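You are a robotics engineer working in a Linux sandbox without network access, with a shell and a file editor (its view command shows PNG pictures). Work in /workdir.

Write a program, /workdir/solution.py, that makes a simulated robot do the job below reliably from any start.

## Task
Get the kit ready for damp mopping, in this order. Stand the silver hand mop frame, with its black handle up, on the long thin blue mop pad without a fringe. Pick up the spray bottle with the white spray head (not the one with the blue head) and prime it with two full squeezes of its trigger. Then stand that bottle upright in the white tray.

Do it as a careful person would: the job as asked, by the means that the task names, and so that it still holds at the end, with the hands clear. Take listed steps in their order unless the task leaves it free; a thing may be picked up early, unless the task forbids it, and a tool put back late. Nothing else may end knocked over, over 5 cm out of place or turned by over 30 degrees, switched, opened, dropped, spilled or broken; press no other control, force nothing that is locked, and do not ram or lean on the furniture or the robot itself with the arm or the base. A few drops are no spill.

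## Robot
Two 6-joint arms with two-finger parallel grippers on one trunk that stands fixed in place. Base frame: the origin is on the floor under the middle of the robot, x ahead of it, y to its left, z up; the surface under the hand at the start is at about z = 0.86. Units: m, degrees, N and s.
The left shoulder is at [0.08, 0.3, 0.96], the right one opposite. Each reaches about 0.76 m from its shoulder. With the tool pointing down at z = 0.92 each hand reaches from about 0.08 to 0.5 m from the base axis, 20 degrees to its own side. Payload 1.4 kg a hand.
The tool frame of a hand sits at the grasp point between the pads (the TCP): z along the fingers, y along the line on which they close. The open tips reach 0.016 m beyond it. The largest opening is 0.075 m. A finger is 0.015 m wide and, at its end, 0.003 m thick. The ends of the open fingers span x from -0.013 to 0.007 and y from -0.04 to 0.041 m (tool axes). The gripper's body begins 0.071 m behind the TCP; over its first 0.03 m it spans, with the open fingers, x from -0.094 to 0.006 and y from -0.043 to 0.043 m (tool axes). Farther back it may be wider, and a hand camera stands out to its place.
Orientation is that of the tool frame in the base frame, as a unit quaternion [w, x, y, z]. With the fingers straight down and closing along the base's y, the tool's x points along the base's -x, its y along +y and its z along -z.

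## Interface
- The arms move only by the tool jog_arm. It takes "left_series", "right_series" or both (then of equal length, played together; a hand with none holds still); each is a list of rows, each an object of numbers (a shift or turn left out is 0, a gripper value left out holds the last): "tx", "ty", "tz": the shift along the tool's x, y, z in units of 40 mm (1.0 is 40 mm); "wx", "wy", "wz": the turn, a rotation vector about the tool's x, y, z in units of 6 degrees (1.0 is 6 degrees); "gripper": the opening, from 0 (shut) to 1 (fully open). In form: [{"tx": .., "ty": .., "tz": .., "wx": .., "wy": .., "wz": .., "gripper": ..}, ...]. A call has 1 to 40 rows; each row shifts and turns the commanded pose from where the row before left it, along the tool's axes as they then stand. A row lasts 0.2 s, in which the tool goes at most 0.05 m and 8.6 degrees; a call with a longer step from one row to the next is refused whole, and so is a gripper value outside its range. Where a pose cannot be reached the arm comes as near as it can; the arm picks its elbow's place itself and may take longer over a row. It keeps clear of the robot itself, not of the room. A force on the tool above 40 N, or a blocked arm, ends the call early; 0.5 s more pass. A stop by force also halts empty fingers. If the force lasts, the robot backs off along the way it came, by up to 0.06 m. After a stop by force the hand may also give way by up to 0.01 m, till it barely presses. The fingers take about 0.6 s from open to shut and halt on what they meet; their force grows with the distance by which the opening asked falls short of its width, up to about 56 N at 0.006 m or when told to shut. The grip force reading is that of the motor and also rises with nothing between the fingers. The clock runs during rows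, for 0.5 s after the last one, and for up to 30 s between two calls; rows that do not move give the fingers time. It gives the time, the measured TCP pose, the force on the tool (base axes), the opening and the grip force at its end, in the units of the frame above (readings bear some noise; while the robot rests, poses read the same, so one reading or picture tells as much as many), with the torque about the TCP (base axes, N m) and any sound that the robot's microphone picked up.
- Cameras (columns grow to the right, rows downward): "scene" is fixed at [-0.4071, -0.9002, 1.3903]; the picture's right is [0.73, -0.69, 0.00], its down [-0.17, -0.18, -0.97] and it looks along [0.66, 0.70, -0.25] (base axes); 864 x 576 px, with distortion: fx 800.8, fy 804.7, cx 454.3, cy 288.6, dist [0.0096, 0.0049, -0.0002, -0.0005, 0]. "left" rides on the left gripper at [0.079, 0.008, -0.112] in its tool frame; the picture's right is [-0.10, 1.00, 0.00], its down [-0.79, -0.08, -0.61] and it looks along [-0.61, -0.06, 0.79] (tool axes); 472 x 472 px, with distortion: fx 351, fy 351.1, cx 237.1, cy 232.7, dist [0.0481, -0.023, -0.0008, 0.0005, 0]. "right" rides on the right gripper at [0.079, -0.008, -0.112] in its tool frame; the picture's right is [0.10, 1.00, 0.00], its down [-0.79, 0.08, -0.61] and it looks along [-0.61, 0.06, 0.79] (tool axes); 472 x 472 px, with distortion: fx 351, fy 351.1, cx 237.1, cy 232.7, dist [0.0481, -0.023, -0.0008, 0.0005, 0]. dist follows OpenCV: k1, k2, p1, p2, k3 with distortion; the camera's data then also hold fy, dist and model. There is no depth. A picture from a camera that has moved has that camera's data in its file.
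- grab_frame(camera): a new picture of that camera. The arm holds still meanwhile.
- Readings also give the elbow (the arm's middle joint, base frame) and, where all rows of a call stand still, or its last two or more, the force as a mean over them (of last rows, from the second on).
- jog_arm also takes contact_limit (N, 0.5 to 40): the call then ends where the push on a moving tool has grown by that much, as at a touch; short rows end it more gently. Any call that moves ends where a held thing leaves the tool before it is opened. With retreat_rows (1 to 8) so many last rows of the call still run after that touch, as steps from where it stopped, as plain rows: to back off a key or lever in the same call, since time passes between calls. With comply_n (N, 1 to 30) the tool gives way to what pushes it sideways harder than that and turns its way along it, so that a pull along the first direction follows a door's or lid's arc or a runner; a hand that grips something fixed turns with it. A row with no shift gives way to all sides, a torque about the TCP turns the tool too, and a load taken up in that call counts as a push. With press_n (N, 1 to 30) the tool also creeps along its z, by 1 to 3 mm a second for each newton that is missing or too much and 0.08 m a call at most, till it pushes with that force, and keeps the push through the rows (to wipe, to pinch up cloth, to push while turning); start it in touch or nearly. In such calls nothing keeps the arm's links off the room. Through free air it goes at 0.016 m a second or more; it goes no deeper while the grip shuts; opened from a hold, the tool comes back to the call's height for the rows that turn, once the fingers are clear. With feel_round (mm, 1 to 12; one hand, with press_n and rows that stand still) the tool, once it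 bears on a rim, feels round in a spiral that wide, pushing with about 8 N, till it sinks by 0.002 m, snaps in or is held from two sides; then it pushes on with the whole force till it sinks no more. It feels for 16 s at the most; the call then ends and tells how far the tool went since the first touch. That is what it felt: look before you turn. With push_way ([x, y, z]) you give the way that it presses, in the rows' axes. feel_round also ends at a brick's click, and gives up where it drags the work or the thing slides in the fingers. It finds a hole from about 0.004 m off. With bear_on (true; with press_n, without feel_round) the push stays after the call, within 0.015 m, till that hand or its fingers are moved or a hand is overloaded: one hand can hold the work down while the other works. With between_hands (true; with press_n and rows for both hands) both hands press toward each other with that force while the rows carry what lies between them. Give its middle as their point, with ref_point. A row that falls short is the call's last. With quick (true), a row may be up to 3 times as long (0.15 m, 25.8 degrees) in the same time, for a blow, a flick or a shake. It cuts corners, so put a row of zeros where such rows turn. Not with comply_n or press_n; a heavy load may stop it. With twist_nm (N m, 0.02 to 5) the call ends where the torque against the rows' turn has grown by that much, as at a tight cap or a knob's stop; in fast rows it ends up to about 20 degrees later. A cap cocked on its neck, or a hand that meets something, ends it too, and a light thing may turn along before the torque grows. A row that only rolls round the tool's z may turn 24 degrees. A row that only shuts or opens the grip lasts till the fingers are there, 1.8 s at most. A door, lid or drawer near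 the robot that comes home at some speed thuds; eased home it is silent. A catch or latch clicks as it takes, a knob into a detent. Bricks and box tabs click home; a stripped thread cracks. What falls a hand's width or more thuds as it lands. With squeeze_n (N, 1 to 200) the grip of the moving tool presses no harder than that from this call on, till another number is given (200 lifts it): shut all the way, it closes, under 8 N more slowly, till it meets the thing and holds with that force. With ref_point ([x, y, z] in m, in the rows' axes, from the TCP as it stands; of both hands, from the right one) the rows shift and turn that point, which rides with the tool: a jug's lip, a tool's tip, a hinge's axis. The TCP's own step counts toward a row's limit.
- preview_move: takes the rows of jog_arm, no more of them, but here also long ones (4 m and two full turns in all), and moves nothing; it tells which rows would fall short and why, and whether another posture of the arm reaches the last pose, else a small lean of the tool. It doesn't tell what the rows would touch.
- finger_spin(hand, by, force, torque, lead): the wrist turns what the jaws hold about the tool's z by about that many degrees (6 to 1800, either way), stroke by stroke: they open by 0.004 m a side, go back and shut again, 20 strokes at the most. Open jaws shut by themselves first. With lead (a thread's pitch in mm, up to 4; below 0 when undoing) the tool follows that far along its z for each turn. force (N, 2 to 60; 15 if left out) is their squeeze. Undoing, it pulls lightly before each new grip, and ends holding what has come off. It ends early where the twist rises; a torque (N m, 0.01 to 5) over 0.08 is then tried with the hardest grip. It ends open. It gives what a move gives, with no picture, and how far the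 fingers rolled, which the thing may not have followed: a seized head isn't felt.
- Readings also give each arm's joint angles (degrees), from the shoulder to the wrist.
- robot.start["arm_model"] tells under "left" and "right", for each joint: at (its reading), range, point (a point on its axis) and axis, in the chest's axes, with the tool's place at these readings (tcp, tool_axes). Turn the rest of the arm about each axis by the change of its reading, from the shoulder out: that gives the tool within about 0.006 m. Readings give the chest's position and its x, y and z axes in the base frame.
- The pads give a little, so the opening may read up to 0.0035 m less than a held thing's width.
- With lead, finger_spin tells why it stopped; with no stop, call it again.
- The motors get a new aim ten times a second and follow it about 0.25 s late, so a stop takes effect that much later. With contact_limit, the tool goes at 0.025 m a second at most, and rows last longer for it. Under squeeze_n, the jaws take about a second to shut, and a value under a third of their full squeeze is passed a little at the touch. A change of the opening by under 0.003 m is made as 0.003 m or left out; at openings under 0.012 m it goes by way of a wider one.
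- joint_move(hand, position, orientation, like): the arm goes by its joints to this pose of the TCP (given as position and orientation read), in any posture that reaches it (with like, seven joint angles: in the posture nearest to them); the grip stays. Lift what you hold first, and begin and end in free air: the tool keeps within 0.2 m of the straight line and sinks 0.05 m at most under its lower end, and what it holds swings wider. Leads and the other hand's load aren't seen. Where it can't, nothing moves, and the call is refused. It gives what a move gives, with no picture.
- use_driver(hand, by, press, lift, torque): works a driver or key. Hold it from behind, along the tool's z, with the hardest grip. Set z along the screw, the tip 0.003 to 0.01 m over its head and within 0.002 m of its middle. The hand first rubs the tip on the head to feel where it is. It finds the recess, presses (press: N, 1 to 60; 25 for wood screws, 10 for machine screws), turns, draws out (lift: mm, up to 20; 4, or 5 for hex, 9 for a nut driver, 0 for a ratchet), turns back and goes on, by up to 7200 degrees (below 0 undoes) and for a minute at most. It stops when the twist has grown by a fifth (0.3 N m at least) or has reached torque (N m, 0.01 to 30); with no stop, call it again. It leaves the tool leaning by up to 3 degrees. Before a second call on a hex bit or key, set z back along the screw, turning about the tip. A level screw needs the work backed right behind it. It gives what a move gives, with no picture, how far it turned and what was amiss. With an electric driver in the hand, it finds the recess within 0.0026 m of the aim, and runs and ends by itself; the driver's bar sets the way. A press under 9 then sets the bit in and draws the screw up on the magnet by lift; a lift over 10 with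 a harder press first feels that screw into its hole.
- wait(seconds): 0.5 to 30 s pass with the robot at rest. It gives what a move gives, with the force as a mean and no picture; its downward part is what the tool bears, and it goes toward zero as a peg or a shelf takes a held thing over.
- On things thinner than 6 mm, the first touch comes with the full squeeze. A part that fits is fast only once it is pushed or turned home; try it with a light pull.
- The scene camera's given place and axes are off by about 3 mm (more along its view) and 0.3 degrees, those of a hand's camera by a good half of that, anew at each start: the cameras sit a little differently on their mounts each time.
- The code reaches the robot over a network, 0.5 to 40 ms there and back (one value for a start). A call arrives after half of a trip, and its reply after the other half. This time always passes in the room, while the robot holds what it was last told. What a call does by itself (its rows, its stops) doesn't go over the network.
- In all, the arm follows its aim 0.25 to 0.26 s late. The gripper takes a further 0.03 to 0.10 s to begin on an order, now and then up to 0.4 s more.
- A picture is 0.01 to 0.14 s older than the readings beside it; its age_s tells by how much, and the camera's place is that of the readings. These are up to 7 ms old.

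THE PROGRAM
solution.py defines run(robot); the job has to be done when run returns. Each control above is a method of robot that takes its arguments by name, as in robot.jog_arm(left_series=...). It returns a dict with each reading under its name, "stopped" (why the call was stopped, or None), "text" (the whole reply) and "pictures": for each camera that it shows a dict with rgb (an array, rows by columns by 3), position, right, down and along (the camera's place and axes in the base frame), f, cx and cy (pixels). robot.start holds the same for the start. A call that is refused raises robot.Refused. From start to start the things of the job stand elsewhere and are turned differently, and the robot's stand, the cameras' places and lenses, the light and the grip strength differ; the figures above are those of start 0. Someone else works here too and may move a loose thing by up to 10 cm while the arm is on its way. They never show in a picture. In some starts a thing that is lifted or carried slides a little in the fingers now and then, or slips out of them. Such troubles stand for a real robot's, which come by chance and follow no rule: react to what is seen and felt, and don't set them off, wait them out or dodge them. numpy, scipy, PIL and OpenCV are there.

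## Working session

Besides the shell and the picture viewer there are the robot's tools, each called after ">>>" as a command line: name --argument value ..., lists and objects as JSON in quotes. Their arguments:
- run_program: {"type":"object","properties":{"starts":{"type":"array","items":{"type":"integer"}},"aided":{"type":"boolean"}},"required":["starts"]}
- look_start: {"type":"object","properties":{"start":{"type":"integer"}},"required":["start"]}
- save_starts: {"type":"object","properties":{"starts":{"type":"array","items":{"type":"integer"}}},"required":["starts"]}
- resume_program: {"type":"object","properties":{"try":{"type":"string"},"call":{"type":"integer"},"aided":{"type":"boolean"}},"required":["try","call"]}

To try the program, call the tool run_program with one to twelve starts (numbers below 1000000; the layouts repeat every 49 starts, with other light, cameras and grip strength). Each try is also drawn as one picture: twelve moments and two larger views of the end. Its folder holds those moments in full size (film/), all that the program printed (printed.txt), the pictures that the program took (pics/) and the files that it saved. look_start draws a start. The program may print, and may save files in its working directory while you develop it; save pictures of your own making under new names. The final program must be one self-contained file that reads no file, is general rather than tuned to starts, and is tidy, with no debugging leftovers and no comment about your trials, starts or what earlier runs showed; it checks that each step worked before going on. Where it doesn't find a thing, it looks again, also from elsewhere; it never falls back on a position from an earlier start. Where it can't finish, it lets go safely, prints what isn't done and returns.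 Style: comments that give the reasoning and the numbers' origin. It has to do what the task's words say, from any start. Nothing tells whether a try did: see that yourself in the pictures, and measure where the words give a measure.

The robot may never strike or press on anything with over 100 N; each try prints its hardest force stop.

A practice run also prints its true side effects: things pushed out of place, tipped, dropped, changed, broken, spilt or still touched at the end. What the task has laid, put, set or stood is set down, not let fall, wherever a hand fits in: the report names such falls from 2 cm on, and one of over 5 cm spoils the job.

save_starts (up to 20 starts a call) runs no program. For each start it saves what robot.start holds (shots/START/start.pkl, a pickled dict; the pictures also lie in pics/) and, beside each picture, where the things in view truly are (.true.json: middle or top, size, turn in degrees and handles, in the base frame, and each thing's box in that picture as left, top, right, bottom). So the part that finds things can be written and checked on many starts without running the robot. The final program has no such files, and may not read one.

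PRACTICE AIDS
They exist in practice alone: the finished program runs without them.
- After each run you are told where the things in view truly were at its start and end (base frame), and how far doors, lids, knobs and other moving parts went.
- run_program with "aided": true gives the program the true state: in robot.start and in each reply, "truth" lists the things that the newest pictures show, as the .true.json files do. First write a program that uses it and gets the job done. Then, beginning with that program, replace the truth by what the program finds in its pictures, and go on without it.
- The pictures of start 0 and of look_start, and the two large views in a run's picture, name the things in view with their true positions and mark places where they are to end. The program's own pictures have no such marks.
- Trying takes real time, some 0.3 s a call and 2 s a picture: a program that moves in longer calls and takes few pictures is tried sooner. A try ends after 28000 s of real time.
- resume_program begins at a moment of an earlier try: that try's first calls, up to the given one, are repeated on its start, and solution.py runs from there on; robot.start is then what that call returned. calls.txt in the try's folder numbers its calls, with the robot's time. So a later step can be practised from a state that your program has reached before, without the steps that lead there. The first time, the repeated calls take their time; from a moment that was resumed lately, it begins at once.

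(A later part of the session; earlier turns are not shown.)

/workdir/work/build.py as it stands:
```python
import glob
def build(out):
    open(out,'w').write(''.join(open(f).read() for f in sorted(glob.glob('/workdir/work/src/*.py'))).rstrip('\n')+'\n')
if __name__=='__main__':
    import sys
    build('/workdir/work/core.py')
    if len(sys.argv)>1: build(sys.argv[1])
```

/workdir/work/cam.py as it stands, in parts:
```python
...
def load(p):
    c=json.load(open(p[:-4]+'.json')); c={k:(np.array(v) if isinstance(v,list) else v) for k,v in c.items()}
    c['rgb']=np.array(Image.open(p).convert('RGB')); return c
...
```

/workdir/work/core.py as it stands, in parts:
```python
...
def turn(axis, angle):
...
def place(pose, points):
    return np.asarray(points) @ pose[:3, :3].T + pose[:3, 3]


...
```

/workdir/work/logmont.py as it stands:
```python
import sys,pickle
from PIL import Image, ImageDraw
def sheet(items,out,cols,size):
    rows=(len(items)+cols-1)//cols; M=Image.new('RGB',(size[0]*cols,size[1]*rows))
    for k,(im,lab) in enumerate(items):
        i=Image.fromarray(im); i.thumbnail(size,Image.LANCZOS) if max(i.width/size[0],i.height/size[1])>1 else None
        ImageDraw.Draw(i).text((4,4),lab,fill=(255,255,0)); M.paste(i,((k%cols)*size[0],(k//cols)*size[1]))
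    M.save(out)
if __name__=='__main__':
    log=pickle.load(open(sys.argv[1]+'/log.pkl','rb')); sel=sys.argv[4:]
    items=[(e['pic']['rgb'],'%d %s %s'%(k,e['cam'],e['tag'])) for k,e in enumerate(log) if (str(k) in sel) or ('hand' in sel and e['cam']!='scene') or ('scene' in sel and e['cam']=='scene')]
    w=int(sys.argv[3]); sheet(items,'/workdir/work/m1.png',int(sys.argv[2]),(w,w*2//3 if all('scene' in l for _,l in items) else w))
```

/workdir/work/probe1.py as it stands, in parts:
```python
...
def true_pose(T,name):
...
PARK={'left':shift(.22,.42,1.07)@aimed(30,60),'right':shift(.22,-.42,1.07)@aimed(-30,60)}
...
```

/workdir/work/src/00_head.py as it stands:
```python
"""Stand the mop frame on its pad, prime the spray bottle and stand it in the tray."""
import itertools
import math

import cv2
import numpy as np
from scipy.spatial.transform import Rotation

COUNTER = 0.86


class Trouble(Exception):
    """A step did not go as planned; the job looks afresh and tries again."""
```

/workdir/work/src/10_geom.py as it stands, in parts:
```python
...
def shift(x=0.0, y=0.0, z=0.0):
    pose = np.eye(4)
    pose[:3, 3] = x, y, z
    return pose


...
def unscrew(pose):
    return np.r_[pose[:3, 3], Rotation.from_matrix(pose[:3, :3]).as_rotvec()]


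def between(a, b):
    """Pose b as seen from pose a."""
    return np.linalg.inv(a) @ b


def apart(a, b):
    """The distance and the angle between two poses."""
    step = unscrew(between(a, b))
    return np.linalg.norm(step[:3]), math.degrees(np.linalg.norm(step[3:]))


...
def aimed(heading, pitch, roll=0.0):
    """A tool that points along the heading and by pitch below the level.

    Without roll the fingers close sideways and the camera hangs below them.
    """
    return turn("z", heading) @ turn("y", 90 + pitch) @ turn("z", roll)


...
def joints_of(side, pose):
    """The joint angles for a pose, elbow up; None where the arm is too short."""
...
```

```bash
cd /workdir; python3 - <<'EOF'
import sys,pickle; sys.path.insert(0,'work')
from probe1 import *
log=pickle.load(open('runs/015_start119/log.pkl','rb'))
pad=true_pose(log[-2]['T'],'pad')
for p in (50,45):
    to=shift(z=.008)@pad@shift(z=.073)@aimed(-90,p,-90)
    print(p,joints_of('right',to),apart(to,log[-1]['R']))
print(joints_of('right',log[-1]['R']))
for e in log[-4:]: print(e['tag'],joints_of('right',e['R']))
EOF
cat runs/015_start119/dev.txt | cut -c1-200; tail -n 8 runs/015_start119/calls.txt
```

```text
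50 [-14.444  31.313  86.252  23.116   8.028 -99.677] (np.float64(0.008006247560499493), 2.967672762842843)
45 [-14.747  28.921  93.273  13.532   9.049 -99.164] (np.float64(0.008006247560499297), 2.180258345393271)
[-14.609  30.304  88.246  19.19    8.248 -99.85 ]
frame_lifted [  -6.707  -11.982  131.043   21.311    8.94  -100.741]
frame_over [ -14.543   28.965   82.261   28.246    8.332 -100.078]
frame_over [ -14.543   28.965   82.261   28.246    8.332 -100.078]
trouble [-14.609  30.304  88.246  19.19    8.248 -99.85 ]
r 23.3 frame grip miss [3.2 1.  3.1] lead 8 gap 0.0207 56.1 
r 25.0 lifted miss [ 2.4  1.4 -4. ] lead 35 gap 0.0207 56.0 
    frame_lifted frame [ 0.421 -0.361  0.892] hd 96 lean 0
r 31.5 over miss [-0.1  0.  -0.6] lead 33 gap 0.0207 56.2 
    frame_over frame [ 0.594 -0.458  0.898] hd 87 lean 0
TROUBLE the right arm fell short ["left joints allow a turn about the tool's z of: [120.0, -140.0]", "right hand out of reach, approached as far as the arm can: row 1 (row 1: the arm can't take that p
    trouble frame [ 0.601 -0.46   0.87 ] hd 87 lean 0
19 30.1 s jog_arm
20 30.8 s jog_arm
21 31.5 s jog_arm
22 31.5 s grab_frame
23 31.5 s grab_frame
24 34.3 s jog_arm
25 36.2 s jog_arm
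26 36.2 s grab_frame
```

```bash
cd /workdir; python3 - <<'EOF'
import sys,pickle,glob; sys.path.insert(0,'work')
from probe1 import *
for r in (101,102,108,112,130,138):
    log=pickle.load(open(f'runs/014_start{r}/log.pkl','rb')); s=''
    for e in log:
        if e['cam']=='scene' and e['tag'] in('parked','frame_done','turn_done','end'):
            k,side=('L','left') if e['tag']=='end' else ('R','right')
            d=unscrew(between(PARK[side],e[k])); s+=' %s %s %s'%(e['tag'][:5],np.round(d[:3]*1000).astype(int),np.round(np.degrees(d[3:]),1))
    print(r,s)
EOF
```

```text
101  parke [-2 -1 -1] [ 0.4 -0.3  0.4] frame [1 0 2] [ 0.2  0.1 -0.3] turn_ [ 1 -1  2] [ 0.3 -0.1  0.3] end [-3 -1 -1] [ 0.6 -0.7  0.3]
102  parke [-4  0 -1] [ 0.3 -0.5 -0.3] frame [0 0 3] [-0.   0.5 -0.5] turn_ [-2  1  2] [ 0.3 -0.2 -0.3] end [-4 -1 -1] [ 0.1 -0.5  0.4]
108  parke [-4  0  0] [ 0.1 -0.4 -0.1] frame [-1  0  0] [ 0.5 -0.2 -0.5] turn_ [-1  1  1] [ 0.2 -0.3 -0.3] end [-3  0 -1] [ 0.3 -0.8  0.3]
112  parke [1 0 3] [ 0.1  0.1 -0.3] frame [-2  0  0] [ 0.2 -0.3 -0.5] turn_ [-1  0  1] [ 0.1  0.1 -0.2] end [-1 -1  0] [ 0.4 -0.5  0.5]
130  parke [-3 -2 -1] [-0.  -0.6  0. ] frame [1 0 3] [ 0.1  0.4 -0.5] turn_ [1 0 3] [0.4 0.3 0.1] end [-3  0  0] [-0.3 -0.6  0.3]
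138  parke [ 1 -1  3] [0.3 0.5 0.5] frame [1 0 3] [ 0.2  0.3 -0.4] turn_ [1 1 4] [ 0.2  0.4 -0.2] end [-4 -1  0] [ 0.3 -0.5  0.6]
```

```bash
cd /workdir; cat > work/data.py <<'EOF'
import pickle,glob
def logs(pat='runs/01[34]_start*'):
    for r in sorted(glob.glob('/workdir/'+pat)):
        try: log=pickle.load(open(r+'/log.pkl','rb'))
        except Exception: continue
        name=r.split('start')[-1]; stage='frame'
        for k,e in enumerate(log):
            if e['tag'].startswith('bottle_'):
                stage='head' if e['cam']=='left' else ('pinch' if stage in('head','pinch') else 'collar')
                e['tag']=stage+e['tag'][6:]
            e['id']='%s/%d'%(name,k); yield e
EOF
python3 - <<'EOF'
import sys; sys.path.insert(0,'work')
from data import *; from logmont import sheet
E=[e for e in logs() if e['tag'] in('collar_90','head_40','pinch_40')]
E.sort(key=lambda e:e['tag'])
sheet([(e['pic']['rgb'][:300,60:420].copy(),e['id']+' '+e['tag']) for e in E],'work/m1.png',6,(330,275))
print(len(E)); print(sorted({(round(e['pic']['f']),e['pic']['rgb'].shape[:2]) for e in logs() if e['cam']!='scene'}))
import numpy as np
for e in E[:9:2]:
    c=e['pic']; T=np.linalg.inv(e['R']); print(np.round(T[:3,:3]@c['position']+T[:3,3],4),np.round(T[:3,:3]@c['along'],3))
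EOF
```

```text
25
[(351, (472, 472))]
[ 0.0792 -0.007  -0.1125] [-0.61  0.06  0.79]
[ 0.0791 -0.0082 -0.1128] [-0.608  0.058  0.792]
[ 0.0795 -0.0073 -0.1126] [-0.609  0.059  0.791]
[ 0.0794 -0.008  -0.1122] [-0.611  0.06   0.789]
[ 0.0792 -0.008  -0.1127] [-0.61   0.058  0.791]
```

View /workdir/work/m1.png

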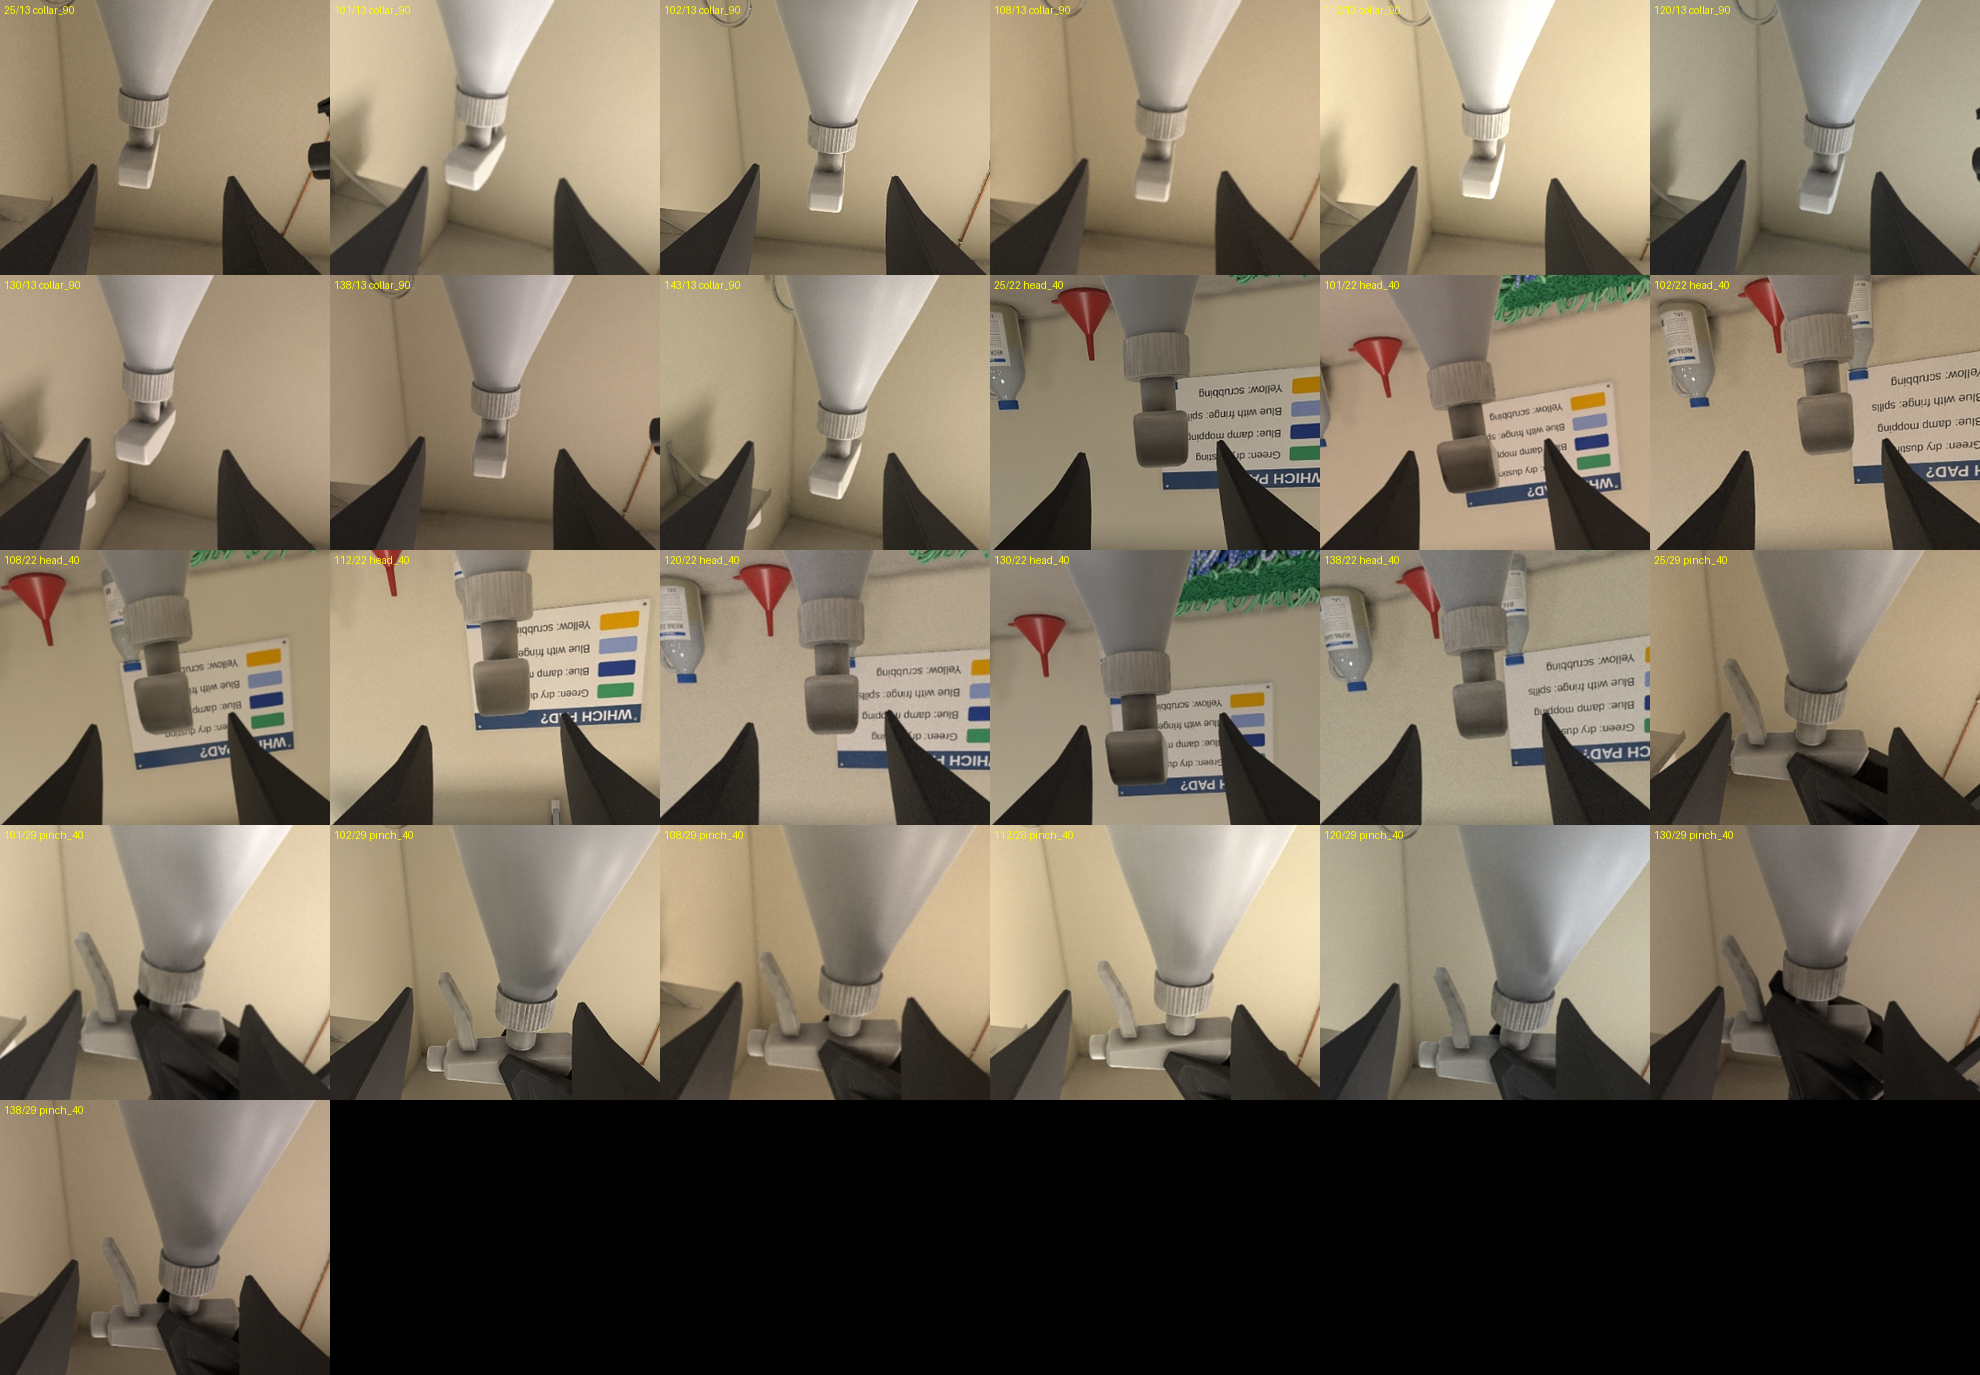

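```bash
cd /workdir/work/src; sed -i 's/^from scipy.spatial.transform import Rotation/from scipy.spatial import ConvexHull\nfrom scipy.spatial.transform import Rotation/' 00_head.py
cat > 20_shapes.py <<'EOF'
# ---------------------------------------------------------------------------
# The things' shapes, as convex parts, with sizes measured in calibrated pictures.
# Each has its origin under its middle, z up, and x along its length or nozzle.
# ---------------------------------------------------------------------------

class Part:
    """A convex part. Its outline is tested at so many points against edges of its tone."""

    def __init__(self, corners, samples=0, tone="any"):
        self.corners, self.samples, self.tone = np.array(corners, float), samples, tone
        hull = ConvexHull(self.corners)
        self.planes = hull.equations
        face, corner = np.nonzero(hull.neighbors > np.arange(len(self.planes))[:, None])
        self.sides = face, hull.neighbors[face, corner]
        self.ends = [self.corners[hull.simplices[face, (corner + k) % 3]] for k in (1, 2)]

    def rim(self, eye):
        """Points spread over the outline seen from the eye, and the outline's direction at each."""
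        facing = self.planes[:, :3] @ eye + self.planes[:, 3] > 0
        left, right = facing[self.sides[0]], facing[self.sides[1]]
        start, end = (ends[left != right] for ends in self.ends)
        if not len(start):
            return np.zeros((0, 3)), np.zeros((0, 3))
        across = np.cross(start - eye, end - eye)
        # All edges run the same way round, so that inside and outside can be told apart.
        sense = np.sign(across @ (self.corners.mean(0) - eye))[:, None]
        lengths = np.linalg.norm(across, axis=1) / np.linalg.norm(start + end - 2 * eye, axis=1)
        at = np.interp((np.arange(self.samples) + 0.5) / self.samples,
                       np.r_[0, lengths.cumsum() / lengths.sum()], np.arange(len(start) + 1))
        edge = at.astype(int)
        return start[edge] + (at - edge)[:, None] * (end - start)[edge], (sense * (end - start))[edge]

    def hides(self, eye, points):
        """Which points lie in or behind the part."""
        height = self.planes[:, :3] @ eye + self.planes[:, 3] + 0.0003
        rate = (points - eye) @ self.planes[:, :3].T
        cut = -height / np.where(rate == 0, 1e-12, rate)
        return np.where(rate < 0, cut, 0).max(1) < np.where(rate >= 0, cut, 1).min(1).clip(None, 1)


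def lathe(*rings):
    """The corners of a round body about z, from (radius, height) pairs."""
    angles = np.radians(np.arange(0, 360, 15))
    return [(r * math.cos(a), r * math.sin(a), h) for r, h in rings for a in angles]


def prism(half_width, *profile):
    """The corners of a flat body, from the (x, z) pairs of its side view."""
    return [(x, y, z) for x, z in profile for y in (-half_width, half_width)]


def rounded(half_length, half_width, radius, *heights):
    """The corners of an oblong with rounded corners, at each of the heights."""
    angles = np.radians(np.arange(0, 91, 15))
    return [(i * (half_length - radius + radius * math.cos(a)), j * (half_width - radius + radius * math.sin(a)), h)
            for h in heights for i in (-1, 1) for j in (-1, 1) for a in angles]


def tube(radius, *path):
    """The corners of a round bar through the (x, z) points."""
    ball = lathe(*((radius * math.cos(a), radius * math.sin(a)) for a in np.radians(np.arange(-75, 76, 30))))
    return [np.add(corner, (x, 0, z)) for x, z in path for corner in ball]


BOTTLE = [
    Part(lathe((0.039, 0), (0.0425, 0.006), (0.0425, 0.128), (0.037, 0.15), (0.017, 0.2), (0.0135, 0.212)), 110),
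    Part(lathe((0.0165, 0.212), (0.0165, 0.231)), 36),
    Part(lathe((0.009, 0.231), (0.009, 0.25)), 14),
    Part(prism(0.0125, (-0.035, 0.247), (-0.035, 0.268), (0, 0.279), (0.045, 0.271), (0.045, 0.253), (0.01, 0.247)), 50),
    Part(place(shift(z=0.262) @ turn("y", 90), lathe((0.008, 0.045), (0.008, 0.057))), 10),
    Part(prism(0.0065, (0.028, 0.252), (0.036, 0.252), (0.039, 0.23), (0.032, 0.229)), 12),
    Part(prism(0.0065, (0.039, 0.23), (0.032, 0.229), (0.042, 0.206), (0.047, 0.208)), 16),
]
FRAME = [
    Part(prism(0.042, (-0.208, 0), (-0.208, 0.01), (0.208, 0.01), (0.208, 0)), 40),
    Part(tube(0.011, (-0.05, 0.074), (0.05, 0.074)), 50, "dark"),
] + [part for end in (-1, 1) for part in (
    Part(prism(0.044, *((end * x, z) for x in (0.208, 0.22) for z in (0, 0.012))), 30, "yellow"),
    Part(tube(0.011, (end * 0.05, 0.074), (end * 0.065, 0.06)), 12, "dark"),
    Part(place(shift(end * 0.065), lathe((0.011, 0.01), (0.011, 0.06))), 24, "dark"),
)]
PAD = [Part(rounded(0.215, 0.068, 0.05, 0.001, 0.008), 160, "blue")]
TRAY = [
    Part(rounded(0.18, 0.115, 0.03, 0.066, 0.07), 100),
    Part(rounded(0.172, 0.107, 0.024, 0.0701, 0.0703), 60),
    Part(rounded(0.172, 0.107, 0.024, 0.066) + rounded(0.16, 0.095, 0.024, 0), 60),
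]


EOF
cat > 30_vision.py <<'EOF'
# ---------------------------------------------------------------------------
# Seeing: a thing's pose is the one at which its outline lies best on the picture's edges.
# ---------------------------------------------------------------------------

BINS = 12  # edge directions told apart in half a turn


class View:
    """A picture, with its camera and with the distances to its edges."""

    def __init__(self, picture):
        self.picture = picture
        self.eye = np.array(picture["position"])
        self.axes = np.array([picture["right"], picture["down"], picture["along"]])
        self.shade = np.log(cv2.GaussianBlur(picture["rgb"].astype(np.float32), (0, 0), 1.0) + 10)
        self.open = np.zeros(self.shade.shape[:2], np.uint8)
        self.open[2:-2, 2:-2] = 1
        self.maps = {}

    def pixels(self, points):
        """Column and row of points in the base frame; far outside for those behind the lens."""
        camera = self.picture
        x, y, z = np.moveaxis((points - self.eye) @ self.axes.T, -1, 0)
        z = np.maximum(z, 1e-3)
        x, y = x / z, y / z
        k1, k2, p1, p2, k3 = camera["dist"]
        square = np.minimum(x * x + y * y, 1.5)
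        gain = 1 + square * (k1 + square * (k2 + square * k3))
        x, y = x.clip(-9, 9), y.clip(-9, 9)
        return np.stack([camera["f"] * (x * gain + 2 * p1 * x * y + p2 * (square + 2 * x * x)) + camera["cx"],
                         camera["fy"] * (y * gain + 2 * p2 * x * y + p1 * (square + 2 * y * y)) + camera["cy"]], -1)

    def cover(self, points):
        """Take the convex body with these corners out of the picture."""
        cv2.fillConvexPoly(self.open, cv2.convexHull(self.pixels(points).astype(np.int32)), 0)

    def slopes(self, tone):
        """The picture's gradient for a tone, scaled so that 1 is just an edge.

        Logarithms and their differences make the light's strength and cast drop out.
        """
        red, green, blue = np.moveaxis(self.shade, -1, 0)
        light = (red + green + blue) / 3
        if tone == "any":
            layers = [light, cv2.GaussianBlur(blue - red, (0, 0), 0.8)]
        else:
            layers = [{"dark": -light, "blue": (blue - red).clip(0, 0.3),
                       "yellow": (np.minimum(red, green + 0.25) - blue).clip(0.6, 1.2)}[tone]]
        slopes = np.array([[cv2.Sobel(layer, cv2.CV_32F, *way) / 8 for way in ((1, 0), (0, 1))] for layer in layers])
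        if tone != "any":
            return slopes[0] / 0.05
        sizes = np.hypot(slopes[:, 0], slopes[:, 1])
        grain = np.maximum(3.5 * np.median(sizes, axis=(1, 2)), 0.006)[:, None, None]
        return np.where(sizes[0] / grain[0] > sizes[1] / grain[1], slopes[0] / grain[0], slopes[1] / grain[1])

    def distances(self, tone):
        """For each edge direction, the distance from every pixel to the nearest such edge."""
        if tone not in self.maps:
            dx, dy = self.slopes(tone)
            edges = cv2.Canny(*((100 * d).clip(-3e4, 3e4).astype(np.int16) for d in (dx, dy)), 80, 140, L2gradient=True)
            count = BINS if tone == "any" else 2 * BINS  # a tone has an inside and an outside
            way = np.arctan2(dy, dx) * BINS / np.pi
            maps = []
            for k in range(count):
                near = np.abs((way - k + count / 2) % count - count / 2) < 1.1
                maps.append(cv2.distanceTransform(np.uint8(~(near & (edges > 0))), cv2.DIST_L2, 5))
            self.maps[tone] = np.array(maps)
        return self.maps[tone]


class Outline:
    """The points of a shape's outline that a view shows when the shape is near this pose."""

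    def __init__(self, view, shape, pose):
        self.view = view
        eye = place(np.linalg.inv(pose), view.eye)
        rims = [part.rim(eye) for part in shape]
        points, ways = (np.concatenate(both) for both in zip(*rims))
        owner = np.repeat(np.arange(len(shape)), [len(rim[0]) for rim in rims])
        shown = np.ones(len(points), bool)
        for k, part in enumerate(shape):
            shown &= (owner == k) | ~part.hides(eye, points)
        self.points, ways, owner = points[shown], ways[shown], owner[shown]
        way = view.pixels(place(pose, self.points + 0.01 * ways)) - view.pixels(place(pose, self.points))
        self.inward = np.rint(np.arctan2(way[:, 0], -way[:, 1]) * BINS / np.pi).astype(int)
        self.tones = np.array([shape[k].tone for k in owner])

    def gaps(self, poses):
        """For each pose and point: the pixels to a fitting edge, and whether the point is in sight."""
        view = self.view
        pixels = view.pixels(self.points @ poses[:, :3, :3].transpose(0, 2, 1) + poses[:, None, :3, 3])
        height, width = view.open.shape
        column, row = np.moveaxis(np.rint(pixels).clip(0, [width - 1, height - 1]).astype(int), -1, 0)
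        gaps = np.zeros(row.shape, np.float32)
        for tone in set(self.tones):
            maps, own = view.distances(tone), self.tones == tone
            gaps[:, own] = maps[self.inward[own] % len(maps), row[:, own], column[:, own]]
        return gaps, view.open[row, column]

    def match(self, poses, blur):
        """The share of the points in sight that lie on edges; few points in sight count for less."""
        gaps, seen = self.gaps(poses)
        return (seen / (1 + (gaps / blur) ** 2)).sum(1) / (seen.sum(1) + 0.1 * len(self.points) + 1)


def screws(steps):
    poses = np.tile(np.eye(4), (len(steps), 1, 1))
    poses[:, :3, 3] = steps[:, :3]
    poses[:, :3, :3] = Rotation.from_rotvec(steps[:, 3:]).as_matrix()
    return poses


def polish(view, shape, poses_of, start, spread, random):
    """Climb to the best match near the start by sampling ever more closely round the best samples.

    The unknowns are in units of their expected size, and straying costs a little.
    """
    mean, cover = start, np.diag(spread ** 2)
    for blur in np.geomspace(5, 1.5, 14):
        outline = Outline(view, shape, poses_of(mean[None])[0])
        samples = random.multivariate_normal(mean, cover, 400)
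        worth = outline.match(poses_of(samples), blur) - 0.004 * (samples ** 2).sum(1)
        best = samples[np.argsort(-worth)[:40]]
        cover = 0.25 * cover + 0.75 * (best - mean).T @ (best - mean) / len(best)
        mean = best.mean(0)
    pose = poses_of(mean[None])
    return outline.match(pose, 1.5)[0], pose[0], mean


EOF
cd /workdir; python3 work/build.py; cat > work/viz.py <<'EOF'
import sys; sys.path.insert(0,'/workdir/work')
import core, numpy as np, cv2
from logmont import sheet
def overlay(view,shape,pose,zoom=2,crop=True,dense=1,edges=None,pad=25,img=None):
    rgb=view.picture['rgb'].copy() if img is None else img
    rgb[view.open==0]=rgb[view.open==0]//2+np.array([0,0,40],np.uint8)
    if edges: 
        for t in edges: rgb[view.distances(t).min(0)==0]=(0,255,255)
    im=cv2.resize(rgb,None,fx=zoom,fy=zoom,interpolation=cv2.INTER_CUBIC)
    if pose is None: return im
    for p in shape: p.samples*=dense
    o=core.Outline(view,shape,pose)
    for p in shape: p.samples//=dense
    uv=view.pixels(core.place(pose,o.points)); g,s=o.gaps(pose[None])
    for (u,v),gg,ss in zip(uv,g[0],s[0]):
        if ss: cv2.circle(im,(int((u+.5)*zoom*16-8),int((v+.5)*zoom*16-8)),16 if zoom>1.4 else 12,(0,255,0) if gg<1.6 else (255,0,0),-1,cv2.LINE_AA,4)
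    if crop and s[0].any():
        q=uv[s[0]>0]; a=np.maximum((q.min(0)-pad)*zoom,0).astype(int); b=((q.max(0)+pad)*zoom).astype(int); im=im[a[1]:b[1],a[0]:b[0]]
    return np.ascontiguousarray(im)
EOF
cat > /tmp/t4.py <<'EOF'
import sys,time; sys.path.insert(0,'/workdir/work')
from viz import *; from data import *; from probe1 import *
E=[e for e in logs() if e['id'] in('101/13','120/13','108/22','120/29','112/29','130/29','25/1','101/3')]
items=[]
for e in E:
    v=View(e['pic']); items.append((overlay(v,None,None,1,edges=['any'] if e['tag'][:2] not in('su','fr') else ['dark','yellow']),e['id']))
S=[e for e in logs() if e['tag']=='parked'][3:7]
for e in S:
    v=View(e['pic']); items.append((overlay(v,None,None,1,edges=['any'])[:472,150:622].copy(),e['id']))
sheet(items,'/workdir/work/m1.png',4,(472,472))
EOF
python3 /tmp/t4.py
```

```text
(no output)
```

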